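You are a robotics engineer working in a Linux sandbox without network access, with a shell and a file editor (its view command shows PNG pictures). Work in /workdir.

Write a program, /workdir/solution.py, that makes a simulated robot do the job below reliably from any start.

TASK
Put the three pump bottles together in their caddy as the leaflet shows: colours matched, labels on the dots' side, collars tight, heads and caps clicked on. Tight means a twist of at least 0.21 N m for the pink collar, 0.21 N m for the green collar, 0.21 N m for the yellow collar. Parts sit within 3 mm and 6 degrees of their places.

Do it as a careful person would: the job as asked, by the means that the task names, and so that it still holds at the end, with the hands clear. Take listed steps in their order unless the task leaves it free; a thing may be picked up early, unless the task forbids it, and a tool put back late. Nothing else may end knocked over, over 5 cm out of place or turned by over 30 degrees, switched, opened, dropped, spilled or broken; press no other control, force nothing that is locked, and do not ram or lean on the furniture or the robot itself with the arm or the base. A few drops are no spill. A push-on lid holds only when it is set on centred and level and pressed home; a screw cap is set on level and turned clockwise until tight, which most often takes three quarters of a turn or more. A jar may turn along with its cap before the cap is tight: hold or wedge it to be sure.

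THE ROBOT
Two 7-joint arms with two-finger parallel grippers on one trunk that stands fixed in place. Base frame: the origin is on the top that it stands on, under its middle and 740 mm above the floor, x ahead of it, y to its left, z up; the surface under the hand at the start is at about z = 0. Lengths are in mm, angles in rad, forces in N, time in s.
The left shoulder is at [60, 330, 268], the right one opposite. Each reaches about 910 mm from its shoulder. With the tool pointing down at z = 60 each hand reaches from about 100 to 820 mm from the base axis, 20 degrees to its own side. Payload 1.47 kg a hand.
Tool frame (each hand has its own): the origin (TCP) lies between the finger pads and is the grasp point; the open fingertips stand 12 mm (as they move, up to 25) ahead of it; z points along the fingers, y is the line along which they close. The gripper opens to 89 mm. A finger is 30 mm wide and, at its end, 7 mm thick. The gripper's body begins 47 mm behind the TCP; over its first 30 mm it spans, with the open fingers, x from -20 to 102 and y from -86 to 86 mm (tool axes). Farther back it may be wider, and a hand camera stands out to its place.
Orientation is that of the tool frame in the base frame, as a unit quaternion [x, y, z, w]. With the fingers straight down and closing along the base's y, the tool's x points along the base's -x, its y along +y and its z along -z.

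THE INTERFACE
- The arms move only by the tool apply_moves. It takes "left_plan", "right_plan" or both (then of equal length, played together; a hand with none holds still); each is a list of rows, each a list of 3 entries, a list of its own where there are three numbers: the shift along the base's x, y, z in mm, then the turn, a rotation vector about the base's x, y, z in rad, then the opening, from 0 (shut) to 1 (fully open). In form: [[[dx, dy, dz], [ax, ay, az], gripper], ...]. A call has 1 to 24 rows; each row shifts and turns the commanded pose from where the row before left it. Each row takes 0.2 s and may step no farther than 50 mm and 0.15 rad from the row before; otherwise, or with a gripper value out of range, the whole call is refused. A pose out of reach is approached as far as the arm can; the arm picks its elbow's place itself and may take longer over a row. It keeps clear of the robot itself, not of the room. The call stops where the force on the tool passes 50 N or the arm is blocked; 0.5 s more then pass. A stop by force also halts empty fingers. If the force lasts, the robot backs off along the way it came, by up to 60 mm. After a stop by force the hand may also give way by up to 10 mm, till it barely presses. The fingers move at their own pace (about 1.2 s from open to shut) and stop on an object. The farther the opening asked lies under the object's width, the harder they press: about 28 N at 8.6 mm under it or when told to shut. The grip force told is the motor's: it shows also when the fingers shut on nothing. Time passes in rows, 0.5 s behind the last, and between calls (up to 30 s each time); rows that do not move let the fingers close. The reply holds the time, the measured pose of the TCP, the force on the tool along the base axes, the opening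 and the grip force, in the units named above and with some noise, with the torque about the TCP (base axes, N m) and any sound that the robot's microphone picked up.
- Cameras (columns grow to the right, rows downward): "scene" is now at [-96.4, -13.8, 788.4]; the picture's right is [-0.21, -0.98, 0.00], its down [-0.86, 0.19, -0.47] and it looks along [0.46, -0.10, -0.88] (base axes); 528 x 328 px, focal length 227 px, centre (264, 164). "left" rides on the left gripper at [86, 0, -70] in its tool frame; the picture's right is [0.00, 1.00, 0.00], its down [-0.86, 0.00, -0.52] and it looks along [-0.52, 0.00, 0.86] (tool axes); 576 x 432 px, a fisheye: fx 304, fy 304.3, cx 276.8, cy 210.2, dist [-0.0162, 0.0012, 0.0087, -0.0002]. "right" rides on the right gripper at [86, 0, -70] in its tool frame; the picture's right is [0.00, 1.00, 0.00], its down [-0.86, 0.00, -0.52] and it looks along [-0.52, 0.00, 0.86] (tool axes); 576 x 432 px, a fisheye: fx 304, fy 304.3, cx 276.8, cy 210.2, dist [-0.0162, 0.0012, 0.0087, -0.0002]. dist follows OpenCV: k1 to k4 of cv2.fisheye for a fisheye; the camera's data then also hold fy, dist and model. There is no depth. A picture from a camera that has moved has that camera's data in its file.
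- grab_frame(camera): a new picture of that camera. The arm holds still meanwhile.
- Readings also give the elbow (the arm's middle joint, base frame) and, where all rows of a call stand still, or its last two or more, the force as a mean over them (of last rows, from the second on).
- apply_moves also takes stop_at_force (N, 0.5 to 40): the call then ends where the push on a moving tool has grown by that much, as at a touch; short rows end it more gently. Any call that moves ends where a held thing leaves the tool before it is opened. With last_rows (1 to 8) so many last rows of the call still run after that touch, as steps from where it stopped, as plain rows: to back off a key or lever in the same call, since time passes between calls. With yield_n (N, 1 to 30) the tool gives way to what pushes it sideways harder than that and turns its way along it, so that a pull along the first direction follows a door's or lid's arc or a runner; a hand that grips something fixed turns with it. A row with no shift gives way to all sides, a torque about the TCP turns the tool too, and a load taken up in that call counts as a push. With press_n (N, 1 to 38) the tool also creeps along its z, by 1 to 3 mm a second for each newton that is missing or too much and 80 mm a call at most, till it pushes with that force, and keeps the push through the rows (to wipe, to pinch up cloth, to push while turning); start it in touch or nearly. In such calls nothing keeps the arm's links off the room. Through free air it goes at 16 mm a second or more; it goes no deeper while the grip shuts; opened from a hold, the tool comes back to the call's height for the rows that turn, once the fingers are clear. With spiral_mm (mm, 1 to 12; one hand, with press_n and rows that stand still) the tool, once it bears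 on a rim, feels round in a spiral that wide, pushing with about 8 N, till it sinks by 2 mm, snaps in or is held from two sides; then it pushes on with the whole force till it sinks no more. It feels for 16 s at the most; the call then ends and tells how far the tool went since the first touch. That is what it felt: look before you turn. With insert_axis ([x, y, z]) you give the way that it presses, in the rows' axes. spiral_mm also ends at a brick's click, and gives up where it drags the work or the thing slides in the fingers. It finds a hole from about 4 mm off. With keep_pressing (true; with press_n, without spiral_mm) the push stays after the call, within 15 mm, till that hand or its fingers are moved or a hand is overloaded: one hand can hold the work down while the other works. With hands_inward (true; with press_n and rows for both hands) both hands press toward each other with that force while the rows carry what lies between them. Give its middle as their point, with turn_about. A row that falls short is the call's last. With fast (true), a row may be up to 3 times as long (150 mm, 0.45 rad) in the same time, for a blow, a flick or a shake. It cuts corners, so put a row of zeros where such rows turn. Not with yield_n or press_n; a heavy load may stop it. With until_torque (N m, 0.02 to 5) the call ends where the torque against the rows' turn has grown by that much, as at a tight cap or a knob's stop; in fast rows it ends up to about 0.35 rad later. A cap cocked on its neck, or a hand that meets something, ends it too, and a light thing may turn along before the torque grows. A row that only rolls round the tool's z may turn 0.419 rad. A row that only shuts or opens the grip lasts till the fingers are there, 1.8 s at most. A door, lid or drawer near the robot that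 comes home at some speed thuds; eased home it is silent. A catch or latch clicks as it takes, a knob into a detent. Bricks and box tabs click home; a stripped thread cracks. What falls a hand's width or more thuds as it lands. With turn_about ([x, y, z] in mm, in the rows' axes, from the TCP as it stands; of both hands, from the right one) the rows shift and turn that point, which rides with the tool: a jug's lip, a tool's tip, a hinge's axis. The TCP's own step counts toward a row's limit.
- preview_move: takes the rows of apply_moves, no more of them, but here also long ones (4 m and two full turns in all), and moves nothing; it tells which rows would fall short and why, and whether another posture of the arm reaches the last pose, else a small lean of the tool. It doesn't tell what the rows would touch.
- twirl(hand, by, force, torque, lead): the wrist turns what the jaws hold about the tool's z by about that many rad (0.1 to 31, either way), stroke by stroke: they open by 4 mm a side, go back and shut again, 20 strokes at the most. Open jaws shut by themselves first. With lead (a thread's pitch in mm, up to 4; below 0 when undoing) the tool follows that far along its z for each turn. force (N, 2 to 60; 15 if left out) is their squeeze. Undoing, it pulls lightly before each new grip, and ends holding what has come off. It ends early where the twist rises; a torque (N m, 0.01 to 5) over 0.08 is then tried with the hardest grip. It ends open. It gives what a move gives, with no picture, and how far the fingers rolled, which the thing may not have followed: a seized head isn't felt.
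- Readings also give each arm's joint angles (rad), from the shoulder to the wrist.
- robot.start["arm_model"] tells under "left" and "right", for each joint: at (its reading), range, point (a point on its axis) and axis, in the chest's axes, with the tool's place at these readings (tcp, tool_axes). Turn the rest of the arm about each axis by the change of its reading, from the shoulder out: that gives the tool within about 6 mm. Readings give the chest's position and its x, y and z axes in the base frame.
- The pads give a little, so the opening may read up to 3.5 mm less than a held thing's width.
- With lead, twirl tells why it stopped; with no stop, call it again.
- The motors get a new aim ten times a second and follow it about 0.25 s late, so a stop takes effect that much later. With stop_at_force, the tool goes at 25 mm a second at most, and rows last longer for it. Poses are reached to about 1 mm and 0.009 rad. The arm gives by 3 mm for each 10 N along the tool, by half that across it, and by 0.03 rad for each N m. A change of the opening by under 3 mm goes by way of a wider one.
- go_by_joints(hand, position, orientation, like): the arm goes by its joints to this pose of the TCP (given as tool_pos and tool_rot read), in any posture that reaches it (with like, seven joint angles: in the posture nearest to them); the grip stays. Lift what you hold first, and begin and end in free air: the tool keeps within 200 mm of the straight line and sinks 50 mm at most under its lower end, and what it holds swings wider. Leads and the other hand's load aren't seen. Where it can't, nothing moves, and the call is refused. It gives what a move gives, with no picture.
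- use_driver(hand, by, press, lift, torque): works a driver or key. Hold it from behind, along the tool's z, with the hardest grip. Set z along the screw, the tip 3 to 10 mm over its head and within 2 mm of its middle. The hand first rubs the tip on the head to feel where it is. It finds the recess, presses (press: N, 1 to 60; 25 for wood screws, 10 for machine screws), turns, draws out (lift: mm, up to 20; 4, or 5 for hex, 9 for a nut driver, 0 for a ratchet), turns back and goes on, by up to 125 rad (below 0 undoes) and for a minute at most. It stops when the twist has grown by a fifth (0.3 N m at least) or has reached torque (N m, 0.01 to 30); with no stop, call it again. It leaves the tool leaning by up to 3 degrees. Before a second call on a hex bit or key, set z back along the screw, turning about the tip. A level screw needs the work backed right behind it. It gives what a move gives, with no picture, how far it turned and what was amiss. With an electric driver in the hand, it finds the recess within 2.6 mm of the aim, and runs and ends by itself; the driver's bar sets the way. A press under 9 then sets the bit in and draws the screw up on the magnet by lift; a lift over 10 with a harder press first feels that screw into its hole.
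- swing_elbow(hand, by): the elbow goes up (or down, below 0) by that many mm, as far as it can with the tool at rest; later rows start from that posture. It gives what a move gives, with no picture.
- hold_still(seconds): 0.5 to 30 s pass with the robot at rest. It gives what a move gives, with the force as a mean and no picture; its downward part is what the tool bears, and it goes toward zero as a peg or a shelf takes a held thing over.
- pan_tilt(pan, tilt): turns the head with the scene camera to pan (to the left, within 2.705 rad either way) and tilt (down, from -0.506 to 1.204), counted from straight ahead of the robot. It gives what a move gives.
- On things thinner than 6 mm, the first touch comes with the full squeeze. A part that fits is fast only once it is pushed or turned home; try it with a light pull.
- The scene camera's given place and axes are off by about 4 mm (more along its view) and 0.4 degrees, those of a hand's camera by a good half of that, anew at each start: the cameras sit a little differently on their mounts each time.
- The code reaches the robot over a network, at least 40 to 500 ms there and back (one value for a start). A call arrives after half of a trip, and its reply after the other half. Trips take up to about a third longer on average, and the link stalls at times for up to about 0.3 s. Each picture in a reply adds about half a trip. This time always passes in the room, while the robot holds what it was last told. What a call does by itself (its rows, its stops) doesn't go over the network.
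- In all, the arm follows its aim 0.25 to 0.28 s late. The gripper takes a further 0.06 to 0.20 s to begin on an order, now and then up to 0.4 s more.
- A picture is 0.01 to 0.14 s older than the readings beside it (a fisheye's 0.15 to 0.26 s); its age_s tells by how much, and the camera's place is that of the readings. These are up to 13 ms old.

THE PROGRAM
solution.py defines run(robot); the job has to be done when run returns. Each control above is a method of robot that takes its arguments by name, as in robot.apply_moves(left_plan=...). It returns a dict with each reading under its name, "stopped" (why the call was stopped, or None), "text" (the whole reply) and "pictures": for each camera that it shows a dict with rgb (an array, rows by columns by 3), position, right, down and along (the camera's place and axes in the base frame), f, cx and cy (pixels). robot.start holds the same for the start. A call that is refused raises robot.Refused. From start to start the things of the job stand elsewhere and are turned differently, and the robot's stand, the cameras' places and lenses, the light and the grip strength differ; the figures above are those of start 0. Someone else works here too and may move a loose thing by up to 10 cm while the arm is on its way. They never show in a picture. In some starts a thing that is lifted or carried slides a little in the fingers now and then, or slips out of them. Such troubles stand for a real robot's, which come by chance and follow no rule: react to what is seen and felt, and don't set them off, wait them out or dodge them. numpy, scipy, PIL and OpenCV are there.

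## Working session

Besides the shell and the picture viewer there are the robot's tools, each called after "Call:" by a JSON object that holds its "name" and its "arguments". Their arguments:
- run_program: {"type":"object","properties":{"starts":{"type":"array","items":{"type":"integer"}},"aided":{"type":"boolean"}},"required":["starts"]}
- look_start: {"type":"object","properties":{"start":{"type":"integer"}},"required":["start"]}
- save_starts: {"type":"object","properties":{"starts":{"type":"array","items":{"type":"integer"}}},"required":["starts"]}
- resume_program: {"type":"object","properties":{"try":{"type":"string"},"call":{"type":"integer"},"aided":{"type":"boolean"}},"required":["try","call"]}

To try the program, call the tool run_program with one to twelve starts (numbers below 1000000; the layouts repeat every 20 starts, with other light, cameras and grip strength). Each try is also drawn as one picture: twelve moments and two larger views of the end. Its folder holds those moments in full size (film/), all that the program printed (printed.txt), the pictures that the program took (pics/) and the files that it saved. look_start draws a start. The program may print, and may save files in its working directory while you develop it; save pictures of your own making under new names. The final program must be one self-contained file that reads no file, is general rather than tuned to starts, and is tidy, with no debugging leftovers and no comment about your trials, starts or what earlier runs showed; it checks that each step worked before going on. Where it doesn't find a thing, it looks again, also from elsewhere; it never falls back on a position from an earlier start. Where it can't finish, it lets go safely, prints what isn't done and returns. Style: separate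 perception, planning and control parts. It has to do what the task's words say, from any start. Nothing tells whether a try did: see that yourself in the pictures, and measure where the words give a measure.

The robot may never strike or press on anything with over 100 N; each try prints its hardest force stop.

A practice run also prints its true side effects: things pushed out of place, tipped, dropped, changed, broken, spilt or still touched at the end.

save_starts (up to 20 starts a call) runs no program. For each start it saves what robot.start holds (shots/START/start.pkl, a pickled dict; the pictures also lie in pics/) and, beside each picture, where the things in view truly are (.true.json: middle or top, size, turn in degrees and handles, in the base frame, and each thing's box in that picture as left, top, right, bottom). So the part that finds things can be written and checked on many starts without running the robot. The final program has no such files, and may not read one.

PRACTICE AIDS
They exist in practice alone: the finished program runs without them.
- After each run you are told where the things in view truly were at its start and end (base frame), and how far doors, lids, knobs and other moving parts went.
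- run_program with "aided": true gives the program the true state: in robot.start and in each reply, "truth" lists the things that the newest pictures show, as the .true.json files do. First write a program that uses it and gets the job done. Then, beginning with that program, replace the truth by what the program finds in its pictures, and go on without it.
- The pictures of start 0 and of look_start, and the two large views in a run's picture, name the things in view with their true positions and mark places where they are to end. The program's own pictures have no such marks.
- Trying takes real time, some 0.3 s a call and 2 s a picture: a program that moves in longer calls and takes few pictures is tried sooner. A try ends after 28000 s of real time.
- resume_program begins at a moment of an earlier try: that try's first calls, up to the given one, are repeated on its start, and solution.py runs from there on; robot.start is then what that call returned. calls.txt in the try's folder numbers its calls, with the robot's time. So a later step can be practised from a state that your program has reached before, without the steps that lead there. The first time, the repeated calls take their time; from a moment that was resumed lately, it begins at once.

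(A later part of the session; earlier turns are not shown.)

```bash
cd /workdir; sed -n '/#425 /,/#450 /p' runs/020_start132/log.txt | cut -c1-170; sed -n '/^434 /,/^447 /p' runs/020_start132/calls.log | cut -c1-300; sed -n '/^459 /,/^470 /p' runs/020_start135/calls.log | cut -c1-300;
```

```text
434 808.4 apply r 2x[-0.6 -0.6 -0.6]  [385.2, -8.2, 175.8] y0.06 t0.02 F [-0.2, -0.6, 0.0] M [0.02, -0.03, -0.02] w 30.5   held [ 0.6  0.2 17.8] 1
435 809.5 apply r 2x[ 0.6 -0.2  0.4]  [386.5, -8.9, 176.7] y0.06 t0.01 F [-0.5, 0.2, 0.6] M [-0.01, 0.02, -0.01] w 30.5   held [ 0.8 -0.1 17.7] 1
436 810.6 apply r 2x[-0.4  0.3 -0.3]  [385.3, -8.0, 176.7] y0.06 t0.01 F [0.2, -0.1, 0.4] M [0.0, 0.03, 0.03] w 30.5   held [ 0.5  0.1 17.7] 1
437 811.7 apply r 2x[ 0.5 -0.3 -0.3]  [386.5, -9.3, 176.5] y0.05 t0.01 F [-0.1, -0.5, -0.4] M [-0.01, 0.02, 0.01] w 30.5   held [ 0.7  0.3 17.5] 1
438 812.8 apply r 2x[-0.4  0.6 -0.2]  [386.3, -8.0, 175.7] y0.06 t0.01 F [0.2, -0.7, -0.5] M [-0.01, -0.03, 0.03] w 30.5   held [ 0.5 -0.  17.7] 1
439 814.7 apply r 6x[ -0.3  -0.5 -27.4] {'stop_at_force': 5.0} [385.8, -8.8, 147.7] y0.06 t0.01 F [-0.8, 0.0, 0.0] M [0.0, 0.03, 0.0] w 30.5   held [ 1.1 -0.1 17.7] 1
440 817.1 apply r 11x[  0.2   0.3 -10. ] {'stop_at_force': 5.0} [386.0, -8.6, 143.1] y0.06 t0.01 F [0.3, 0.1, -1.2] M [0.06, 0.04, 0.02] w 30.5 {'stopped': 'stopped in row 9 (right hand): FORCE'} [0.86, 0.06, -0.08, 2.23, -0.01, 0.84, -2.42] held [ 0.3 -0.3 18.1] 1
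441 818.0 apply r 1x[-0.   0.1  5.3]  [385.2, -9.2, 148.8] y0.06 t0.02 F [0.2, 0.0, -0.4] M [0.02, 0.0, 0.0] w 30.5   held [ 0.4  0.1 17.8] 1
442 818.9 apply r 1x[ 2.1  0.8 -0.5] {'stop_at_force': 5.0} [387.0, -8.6, 148.1] y0.05 t0.02 F [-1.6, 0.0, 0.3] M [0.01, 0.11, 0.04] w 30.5   held [ 0.3  0.6 18.1] 1
443 821.8 apply r 11x[  0.3   0.2 -10.4] {'stop_at_force': 5.0} [387.7, -8.0, 139.5] y0.06 t0.02 F [-0.2, -0.4, 1.8] M [-0.11, 0.08, -0.02] w 30.5   held [ 1.  -0.  17.5] 0
444 823.3 apply r 4x[0. 0. 0.] {'press_n': 6.0} [387.9, -7.6, 139.3] y0.06 t0.02 F [-0.4, -0.1, 5.8] M [-0.19, 0.1, 0.01] w 30.5   held [ 1.3 -0.4 18.3] 0
445 865.8 twirl r  {'by': 12.566370614359172} [386.1, -7.9, 135.8] y-3.08 t0.02 F [0.5, -1.1, 0.2] M [0.01, 0.03, 0.0] w 47.3 {'fingers rolled': 12.566, 'strokes': 5}  held [ 0.5  0.1 20.8] 0
446 867.2 apply r 1x[ 1.2 -0.5 -3. ] {'stop_at_force': 5.0} [386.6, -8.0, 132.8] y-3.08 t0.02 F [-0.7, 0.8, -0.4] M [0.0, 0.0, 0.01] w 31.0   held [ 0.1 -0.  16.8] 0
447 904.5 twirl r  {'by': 12.566370614359172} [385.2, -8.6, 130.3] y-2.68 t0.02 F [0.8, -0.1, -0.6] M [0.01, 0.03, -0.03] w 46.7 {'stopped': 'the twist at the wrist rose to the torque asked for', 'fingers rolled': 6.44, 'strokes': 5} [0.52, 0.09, 0.27, 2.25, -0.06, 0.8, 0.37] held [ 1.6  0.  18.3] 0
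459 943.3 apply r 4x[  0.5   0.3 -15.9] {'stop_at_force': 5.0} [392.4, -74.9, 174.0] y0.39 t0.01 F [0.6, 0.1, 0.3] M [0.0, -0.01, -0.01] w 30.3   held [-0.4 -0.3 18. ] 1
460 944.4 apply r 2x[0.9 0.1 2.1]  [393.9, -74.9, 176.7] y0.39 t0.01 F [0.4, 0.1, -0.2] M [-0.03, 0.0, 0.02] w 30.3   held [-0.9 -0.5 17.7] 1
461 945.5 apply r 2x[-0.5  0.1 -0.4]  [393.8, -74.9, 176.6] y0.39 t0.01 F [-0.5, -0.1, -0.7] M [0.01, 0.01, -0.02] w 30.3   held [-1.  -0.5 17.6] 1
462 947.3 apply r 6x[ -0.5   0.1 -28.5] {'stop_at_force': 5.0} [392.6, -74.8, 147.7] y0.39 t0.01 F [-0.2, -0.1, -0.3] M [0.0, -0.02, -0.01] w 30.3   held [-0.6  0.6 17.7] 1
463 948.4 apply r 2x[ 0.7 -0.   0.4]  [393.6, -74.7, 147.3] y0.39 t0.01 F [0.1, -0.6, -0.1] M [-0.06, 0.01, 0.02] w 30.3   held [-1.5  0.1 18.3] 1
464 950.9 apply r 10x[-0.3 -0.1 -9.8] {'stop_at_force': 5.0} [393.7, -74.5, 143.5] y0.39 t0.01 F [0.1, -0.8, -0.9] M [-0.02, 0.05, -0.01] w 30.3 {'stopped': 'stopped in row 9 (right hand): FORCE'} [0.74, -0.05, -0.08, 2.36, -0.01, 0.83, -2.88] held [-1.2 -0.  18.5] 0
465 951.8 apply r 1x[-0.4 -0.3  4.7]  [392.8, -74.6, 148.1] y0.39 t0.00 F [1.3, -0.4, -0.6] M [-0.05, -0.09, -0.05] w 30.3   held [-1.3  0.1 18.1] 0
466 952.6 apply r 1x[1.7 0.3 0. ] {'stop_at_force': 5.0} [394.5, -74.6, 147.6] y0.39 t0.00 F [-1.5, 0.2, 0.3] M [0.04, 0.1, 0.0] w 30.3   held [-0.7  0.3 17.6] 0
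467 955.5 apply r 11x[ -0.    0.3 -10.1] {'stop_at_force': 5.0} [394.7, -75.0, 139.7] y0.39 t0.01 F [-2.0, -0.1, 1.8] M [0.0, 0.08, -0.03] w 30.3   held [-1.  -0.5 17.7] 0
468 957.0 apply r 4x[0. 0. 0.] {'press_n': 6.0} [394.8, -74.8, 139.7] y0.39 t0.01 F [-2.1, -1.2, 6.0] M [-0.03, 0.12, -0.03] w 30.3   held [-0.8 -0.6 17.7] 0
469 999.7 twirl r  {'by': 12.566370614359172} [393.9, -74.5, 136.4] y-2.75 t0.03 F [0.1, 0.5, -0.3] M [0.02, -0.01, -0.02] w 45.1 {'fingers rolled': 12.566, 'strokes': 5}  held [ 0.3  0.7 20.4] 0
470 1001.1 apply r 1x[ 0.6  0.2 -3.8] {'stop_at_force': 5.0} [394.1, -74.3, 132.9] y-2.75 t0.02 F [-0.8, 1.0, 0.3] M [0.02, 0.05, 0.0] w 30.1   held [ 0.6 -0.1 16.9] 0
```

```bash
cd /workdir; ls; wc -l src/*; ls runs | tail -20
```

```text
__pycache__
all2.sh
build.sh
cs.py
dev.py
ed.py
exp0.py
fails.py
g0.py
geo_fit.py
k.py
kin0.py
lab.py
lib0.py
m.py
mc.py
mc0.txt
mos.py
off.py
pics
plot.py
rp.py
runs
sh.py
shots
slides.py
solution.py
src
src_013
src_019
src_020
start0
t1.py
t2.py
t3.py
t4.py
t5.py
t6.py
t7.py
top.py
tr.py
u1.py
u2.py
u3.py
u4.py
u5.py
u6.py
u7.py
v
w0.py
w1.py
w2.py
w3.py
w4.py
w5.py
w6.py
w7.py
x1.py
x2.py
x3.py
x4.py
   230 src/a_geometry.py
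   230 src/b_models.py
   883 src/c_perception.py
   548 src/d_planning.py
   451 src/e_control.py
   254 src/f_job.py
  2596 total
019_start108
019_start109
019_start110
019_start111
019_start113
019_start114
019_start116
019_start118
020_start120
020_start121
020_start122
020_start123
020_start124
020_start125
020_start126
020_start127
020_start132
020_start135
020_start137
020_start139
```

```bash
cd /workdir; cat src/e_control.py
```

```text
# ======================================================================================
# Control
# ======================================================================================

class Setback(Exception):
    """A step did not work. It may work when it is tried again."""


class CaddyMoved(Setback):
    """The caddy is not where it was last seen."""


class Rig:
    """The robot's two arms with their cameras, and its latest readings."""

    MAX_ROWS = 24
    MAX_SWING = 1.1

    def __init__(self, robot, scene):
        self.robot, self.scene, self.reading = robot, scene, robot.start
        chest = make_pose(self.reading["chest position"], np.array(self.reading["chest axes"]).T)
        self.arms = {hand: Kinematics(robot.start["arm_model"][hand], chest) for hand in HANDS}
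        self.openings = dict.fromkeys(HANDS, FULL_OPENING)
        self.biases = dict.fromkeys(HANDS, np.zeros(3))
        self.snapped = False

    def call(self, control, **arguments):
        """Runs one of the robot's controls; gives the reason why it stopped early, if it did."""
        try:
            self.reading = getattr(self.robot, control)(**arguments)
        except self.robot.Refused as refusal:
            raise Setback(f"{control} was refused: {refusal}") from refusal
        self.snapped |= "snap" in str(self.reading.get("heard"))
        if any("out of reach" in name for name in self.reading):
            raise Setback("the arm fell short")
        return self.reading.get("stopped")

    def tool(self, hand):
        """The tool's pose, in line with the places that its camera's pictures give."""
        return make_pose(self.reading[f"{hand}_tool_pos"] + self.biases[hand],
                         Rotation.from_quat(self.reading[f"{hand}_tool_rot"]).as_matrix())

    def joints(self, hand):
        return np.array(self.reading[f"{hand}_joint angles"])

    def width(self, hand):
        return self.reading[f"{hand}_grip_width"]

    def steps(self, hand, steps, **options):
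        """Plays (shift, turn) steps; gives the reason for a stop."""
        opening = self.openings[hand] / FULL_OPENING
        rows = [[shift.tolist(), rotation.tolist(), opening] for shift, rotation in steps]
        for start in range(0, len(rows), self.MAX_ROWS):
            stopped = self.call("apply_moves", **{f"{hand}_plan": rows[start:start + self.MAX_ROWS]}, **options)
            if stopped:
                return stopped
        return None

    def rest(self, hand, rows=1, **options):
        return self.steps(hand, np.zeros((rows, 2, 3)), **options)

    def grip(self, hand, opening):
        self.openings[hand] = float(min(opening, FULL_OPENING))
        self.rest(hand)

    def move(self, hand, poses, **options):
        """Goes through the poses in free air."""
        if not poses:
            return
        poses = [self.tool(hand)] + sweep(self.tool(hand), poses[0]) + list(poses[1:])
        stopped = self.steps(hand, map(difference, poses[1:], poses), **options)
        if stopped or norm(self.tool(hand)[:3, 3] - poses[-1][:3, 3]) > 15:
            raise Setback(f"the {hand} hand did not arrive ({stopped})")

    def descend(self, hand, poses, body, floor):
        """Goes through the poses; slowly and by feel from where the body stays lower than the floor."""
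        high = [index for index, pose in enumerate(poses, 1) if to_outer(pose, body.probes)[:, 2].min() >= floor - 1]
        self.move(hand, poses[:max(high, default=0)])
        clear = self.tool(hand)
        try:
            self.move(hand, poses[max(high, default=0):], stop_at_force=10.0)
        except Setback:
            self.move(hand, [clear])
            raise

    def settle(self, hand, goal, tolerance=0.4):
        """Corrects the last millimetres, as far as the joints' friction lets it."""
        for attempt in range(6):
            shift, rotation = difference(goal, self.tool(hand))
            if norm(shift * [1, 1, 0.5]) < tolerance * (1 + attempt / 8) and norm(rotation) < 0.012:
                return
            self.move(hand, [shifted(goal, shift * (-0.25 if attempt else 0))] * 2)

    def feel(self, hand, goal, force, stride=5.0):
        """Goes straight towards the goal; tells whether that much force stopped the hand."""
        shift, rotation = difference(goal, self.tool(hand))
        count = math.ceil(max(norm(shift) / stride, norm(rotation) / TURN_STRIDE, 1e-6))
        return bool(self.steps(hand, [(shift / count, rotation / count)] * count, stop_at_force=force))

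    def jump(self, hand, pose):
        """Goes by the joints to a pose high over the table, in the arm's natural posture; far ones in stages."""
        arm = self.arms[hand]
        end = arm.natural(pose)
        if end is None:
            raise Setback("the arm has no posture for it")
        swing = heading(pose[:3, 3] - arm.base) - heading(self.tool(hand)[:3, 3] - arm.base)
        postures = np.linspace(self.joints(hand), end, int(abs(swing) / self.MAX_SWING) + 2)[1:]
        for joints, stage in zip(postures, [arm.forward(joints)[0] for joints in postures[:-1]] + [pose]):
            stopped = self.call("go_by_joints", hand=hand, position=stage[:3, 3].tolist(), like=joints.tolist(),
                                orientation=Rotation.from_matrix(stage[:3, :3]).as_quat().tolist())
            if stopped:
                raise Setback(f"the {hand} hand did not arrive ({stopped})")

    def photo(self, hand):
        """Adds a picture from the hand's camera to the scene."""
        self.rest(hand)
        picture = self.robot.grab_frame(camera=hand)["pictures"][hand]
        solids = []
        for each in HANDS:
            blocks = finger_blocks(self.width(each)) + (HAND_BODY + HAND_CAMERA) * (each != hand)
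            solids += [Solid.of(blocks).at(self.tool(each)), Solid.of(self.arms[each].blocks(self.joints(each)))]
        view = self.scene.add_view(hand, picture, Solid.union(solids))
        self.biases[hand] = (view.told_pose @ inverse(CAMERA_MOUNT))[:3, 3] - self.reading[f"{hand}_tool_pos"]
        return view


class Load:
    """A part in a hand: the grasp as it is believed to be now, and how and from where the part was taken."""

    def __init__(self, hand, part, grasp, origin):
        self.hand, self.part, self.grasp, self.origin = hand, part, grasp, origin
        self.first_hold = grasp.hold

    def tool_for(self, pose):
        return pose @ inverse(self.grasp.hold)

    @property
    def body(self):
        return Body(self.grasp.width, self.part, self.grasp.hold)

    @property
    def slide(self):
        return norm(self.part.at(self.grasp.hold).middle - self.part.at(self.first_hold).middle)


# How a part goes into its seat: the heights above it at which it is centred before it meets an opening,
# the height under which it has gone in, the force that ends the descent, and its play in the opening.
Mating = namedtuple("Mating", "gates inside force play")
MATINGS = {"bottle": Mating((33,), 3.0, 6.0, 1.2), "pump": Mating((100, 31), 3.0, 4.0, 2.0),
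           "collar": Mating((46, 18), 12.4, 5.0, 1.0), "head": Mating((10.5,), 9.5, 4.0, 0.7),
           "cap": Mating((61, 29), 3.7, 6.0, 1.0)}
PRESS_FORCES = {"head": 12.0, "cap": 15.0}
COLLAR_TORQUE, COLLAR_PITCH = 0.3, 3.0


class Hands:
    """Looking, picking, carrying and fitting, by one hand at a time while the other is parked."""

    def __init__(self, rig, scene, planner):
        self.rig, self.scene, self.planner = rig, scene, planner
        self.load = None

    # -- With the hand empty

    def rise(self, hand):
        """Brings the hand up to where the arm can swing freely."""
        rig, space, tool = self.rig, self.planner.workspace(hand), self.rig.tool(hand)
        entry = space.entry(tool)
        if norm(entry[:3, 3] - tool[:3, 3]) < 35 and tool_tilt(tool) < 0.2:
            return
        route = space.route(rig.joints(hand), tool, entry, Body(rig.width(hand)))
        if route is not None:
            rig.move(hand, route.poses)
            return
        back = backed_off(tool, 30 * (tool[2, 3] < 150))
        up = shifted(back, Z * max(230 - back[2, 3], 0))
        rig.move(hand, sweep(tool, back) + sweep(back, up) + sweep(up, entry), stop_at_force=15.0)

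    def park(self, hand):
        park = self.planner.parks[hand]
        if not self.planner.alike(self.rig.tool(hand), park):
            self.rise(hand)
            self.rig.jump(hand, park)

    def travel(self, hand, goal, opening=FULL_OPENING):
        """Brings the hand to the goal in the posture that the planner counts on."""
        self.park(other_hand(hand))
        rig, space, body = self.rig, self.planner.workspace(hand), Body(opening)
        planned = space.route_from_entry(goal, body)
        route = space.route(rig.joints(hand), rig.tool(hand), goal, Body(max(opening, rig.width(hand))))
        if planned and (route is None or len(route.poses) > 30 or abs(route.joints - planned.joints).max() > 0.3):
            self.rise(hand)
            rig.jump(hand, space.entry(goal))
            route = planned
        if route is None:
            raise Setback("there is no clear way")
        rig.openings[hand] = opening
        rig.descend(hand, route.poses, body, space.floor)

    def look(self, place, distances, heading_cost=None, lowest=0.0, hands=None):
        """Takes pictures of a place from those horizontal distances, and gives them."""
        views = []
        for hand in hands or self.planner.hands_for(place):
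            cost = heading_cost or towards(heading(self.rig.tool(hand)[:3, 1]) - math.pi / 2, 0.3)
            for poses in itertools.islice(self.planner.looks(hand, place, distances, cost, lowest), 3):
                with contextlib.suppress(Setback):
                    for pose in poses:
                        self.travel(hand, pose)
                        views.append(self.rig.photo(hand))
                    return views
        return views

    def take(self, hand, part, grasp):
        """Goes from over the part down round it, and shuts the fingers."""
        rig = self.rig
        tool = part.pose @ inverse(grasp.hold)
        hover = backed_off(tool, standoff(part, grasp))
        rig.settle(hand, hover, 1.5)
        if rig.feel(hand, backed_off(tool, 2.5), 7.0):
            rig.move(hand, [hover])
            raise Setback("the fingers met something on the way to it")
        rig.settle(hand, tool, 0.9)
        rig.grip(hand, 0)
        width = rig.width(hand)
        nozzle_between = part.kind == "head" and grasp.attitude is not None
        if not -3.5 < width - grasp.width < (7.5 if nozzle_between else 2):
            rig.grip(hand, grasp.opening)
            rig.move(hand, [hover])
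            raise Setback(f"the fingers shut to {width} mm")
        tool = rig.tool(hand)
        grasp = grasp._replace(hold=clamped(inverse(tool) @ part.pose, part), width=width)
        self.load = Load(hand, part, grasp, tool @ grasp.hold)

    def pick(self, hand, part, grasp):
        """Takes hold of the part after a last look at it, and lifts it."""
        scene, planned = self.scene, part.pose
        self.travel(hand, backed_off(planned @ inverse(grasp.hold), standoff(part, grasp)), grasp.opening)
        if scene.still_there(part, self.rig.photo(hand).number) is False:
            scene.lose(part, part.middle)
            raise Setback("it is no longer where it was")
        grasp = self.planner.adjusted(grasp, planned, scene.refine(part).pose, part.kind)
        if grasp is None:
            raise Setback("it lies otherwise than it seemed")
        self.take(hand, part, grasp)
        lifted = shifted(self.rig.tool(hand), Z * lift_height(part))
        scene.lose(part, part.middle)
        self.carry([lifted])
        if part.kind == "head" and grasp.attitude is None:
            self.look_past_load(spin=0.15)

    # -- With a load

    @contextlib.contextmanager
    def holding(self):
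        """Makes sure, after a move, that the part is still between the fingers."""
        load, rig = self.load, self.rig
        try:
            yield load.hand
        finally:
            if rig.width(load.hand) < load.grasp.width - 3:
                rig.rest(load.hand, 3)
            if rig.width(load.hand) < 3:
                self.scene.lose(load.part, load.part.at(rig.tool(load.hand) @ load.grasp.hold).middle)
                self.load = None
                rig.grip(load.hand, load.grasp.width + 10)
                raise Setback("it slipped out of the fingers")

    def carry(self, poses, floor=0.0):
        with self.holding() as hand:
            self.rig.descend(hand, poses, self.load.body, floor)

    def feel(self, goal, force, stride=5.0):
        with self.holding() as hand:
            return self.rig.feel(hand, goal, force, stride)

    def look_past_load(self, spin=0.01):
        """Takes a picture, reads from it how the part sits in the hand, and gives it."""
        load = self.load
        with self.holding() as hand:
            view = self.rig.photo(hand)
        tool = self.rig.tool(hand)
        load.grasp = load.grasp._replace(hold=self.scene.fit_hold(load.part, tool, load.grasp.hold, view, spin))
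        view.robot_solid = Solid.union([view.robot_solid, load.part.at(tool @ load.grasp.hold).solid])
        return view

    def deliver(self):
        """Carries the part to over its seat or a free spot; gives the pose that it is to get there."""
        load, space = self.load, self.planner.workspace(self.load.hand)
        delivery = self.planner.delivery(space, self.rig.joints(load.hand), self.rig.tool(load.hand),
                                         load.part, load.grasp)
        if delivery is None:
            raise Setback("there is no clear way to carry it")
        self.carry(delivery.route.poses, space.floor)
        return delivery.goal

    def let_go(self):
        """Opens the fingers and draws the hand back."""
        load, rig = self.load, self.rig
        tool = rig.tool(load.hand)
        rig.grip(load.hand, max(load.grasp.width + 10, load.grasp.opening))
        self.load = None
        self.scene.moved(load.part, tool @ load.grasp.hold)
        rig.move(load.hand, [backed_off(tool, standoff(load.part, load.grasp))])

    def set_down(self, goal):
        """Lowers the part from over the goal till it rests, and lets go."""
        load = self.load
        self.look_past_load()
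        tool = load.tool_for(goal)
        self.carry([shifted(tool, Z * self.height_over(tool))])
        if not self.feel(shifted(tool, Z * 4), 4.0):
            self.feel(shifted(tool, Z * -6), 3.0, 1.5)
        self.let_go()

    def put_back(self):
        """Returns the part to where it was taken from, or else to a free spot."""
        load, rig, space = self.load, self.rig, self.planner.workspace(self.load.hand)
        over = shifted(load.tool_for(load.origin), Z * lift_height(load.part.at(load.origin)))
        route = space.route(rig.joints(load.hand), rig.tool(load.hand), over, load.body)
        if route is None:
            load.grasp = load.grasp._replace(attitude=rig.tool(load.hand)[:3, :3])
            self.set_down(self.deliver())
        else:
            self.carry(route.poses, space.floor)
            self.set_down(load.origin)

    def put_down_here(self):
        """Lowers the part by feel onto whatever is under it, and lets go."""
        tool = self.rig.tool(self.load.hand)
        self.feel(shifted(tool, -Z * to_outer(tool, self.load.body.probes)[:, 2].min()), 4.0)
        self.let_go()

    # -- Putting together

    def aim(self, goal):
        """Measures the seat and the part in the hand together; gives the tool's pose at the seat."""
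        load, rig = self.load, self.rig
        over = rig.tool(load.hand)
        views = []
        beyond = self.planner.overhead_pose(load, rig.joints(load.hand), over)
        if beyond is not None:
            self.carry(beyond + beyond[-1:])
            views.append(self.look_past_load())
            self.carry(beyond[-2::-1] + [over])
        views.append(self.look_past_load())
        if load.part.kind in ("collar", "head") and load.slide > 4.5:
            raise Setback("it has slid too far in the fingers")
        if not self.scene.follow_set(views):
            raise CaddyMoved("the caddy is no longer where it was")
        if not self.scene.follow_base(load.part, views):
            raise Setback("its bottle is not in its place")
        seat = self.scene.seat(load.part)
        if load.part.kind not in ("bottle", "head"):
            seat[:3, :3] = goal[:3, :3]
        return load.tool_for(seat)

    def height_over(self, tool):
        return self.rig.tool(self.load.hand)[2, 3] - tool[2, 3]

    def insertions(self, tool):
        """Lowers the part towards its seat, then again a little to each side.

        Yields the tool's pose at the seat each time that the part has got past the rims.
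        """
        load = self.load
        mating = MATINGS[load.part.kind]
        height = self.height_over(tool)
        ahead = heading(tool[:3, 1]) - math.pi / 2
        self.carry([shifted(tool, Z * height)])
        for offset in [np.zeros(3)] + [1.3 * mating.play * level(ahead + way * TAU / 4) for way in (0, 2, 1, 3)]:
            aim = shifted(tool, offset)
            for gate in (gate for gate in mating.gates if gate < height):
                if self.feel(shifted(aim, Z * gate), mating.force):
                    break
                with self.holding() as hand:
                    self.rig.settle(hand, shifted(aim, Z * gate), mating.play / 2)
            else:
                self.feel(shifted(aim, Z * (mating.inside - 5)), mating.force, 1.0 if mating.gates[-1] < 20 else 2.5)
            if self.height_over(tool) < mating.inside:
                yield aim
            height = self.height_over(tool)
            height = min([gate for gate in mating.gates if gate > height], default=height + 3) + 0.1
            self.carry([shifted(aim, Z * height)])

    def press_home(self, tool):
        """Pushes a head or a cap down; tells whether it clicked."""
        for force in PRESS_FORCES[self.load.part.kind] * np.array([1, 1, 1.3, 1.7]):
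            if not self.rig.snapped:
                self.feel(shifted(tool, Z * -force / 3), float(force), 1.0)
        return self.rig.snapped

    def screw_on(self, tool):
        """Turns the collar down its thread till the twist is well over what counts as tight.

        A collar that jams at once or never gets tight is undone again. Tells whether it is tight.
        """
        rig, hand = self.rig, self.load.hand
        rig.rest(hand, 4, press_n=6.0)
        rolled = 0.0
        for _ in range(4):
            stopped = rig.call("twirl", hand=hand, by=2 * TAU, force=15.0, torque=COLLAR_TORQUE, lead=COLLAR_PITCH)
            rolled += rig.reading["fingers rolled"]
            if "torque asked for" in str(stopped):
                if rolled > 1.5 * TAU:
                    return True
                break
            rig.feel(hand, make_pose(tool[:3, 3] + Z * 2.5, rig.tool(hand)[:3, :3]), 5.0)
        rig.call("twirl", hand=hand, by=-min(rolled + TAU, 4 * TAU), force=40.0, lead=-COLLAR_PITCH)
        rig.grip(hand, 0)
        return False

    def fasten(self, tool):
        kind = self.load.part.kind
        return self.screw_on(tool) if kind == "collar" else kind not in PRESS_FORCES or self.press_home(tool)

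    def is_stuck(self, tool):
        """Lifts the part a little. If the bottle comes along, sets both down again and tells so."""
        part = self.load.part
        if part.kind in ("bottle", "pump"):
            return False
        self.carry([shifted(tool, Z * max(self.height_over(tool), 20))])
        if not self.scene.is_raised(self.scene.parts["bottle", part.colour], [self.look_past_load()]):
            return False
        self.feel(shifted(tool, Z * -3), 8.0, 2.5)
        return True

    def fit(self):
        """Puts the part in the hand into its seat and lets go; tells whether it was felt to get fast."""
        goal = self.deliver()
        height = self.rig.tool(self.load.hand)[2, 3]
        self.rig.snapped = False
        for _ in range(2):
            tool = self.aim(goal)
            fast = any(self.fasten(aim) for aim in self.insertions(tool))
            if fast or self.is_stuck(tool):
                self.let_go()
                return fast
            self.carry([shifted(tool, Z * (height - tool[2, 3]))])
        raise Setback("it does not go on")

    def turn_head(self, hand, head, grasp, angle):
        """Turns a head on its pump about the vertical."""
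        self.travel(hand, backed_off(head.pose @ inverse(grasp.hold), standoff(head, grasp)), grasp.opening)
        self.take(hand, head, grasp)
        count = math.ceil(abs(angle) / 0.05)
        try:
            self.rig.steps(hand, [(np.zeros(3), Z * angle / count)] * count, until_torque=0.15)
        finally:
            self.let_go()
```

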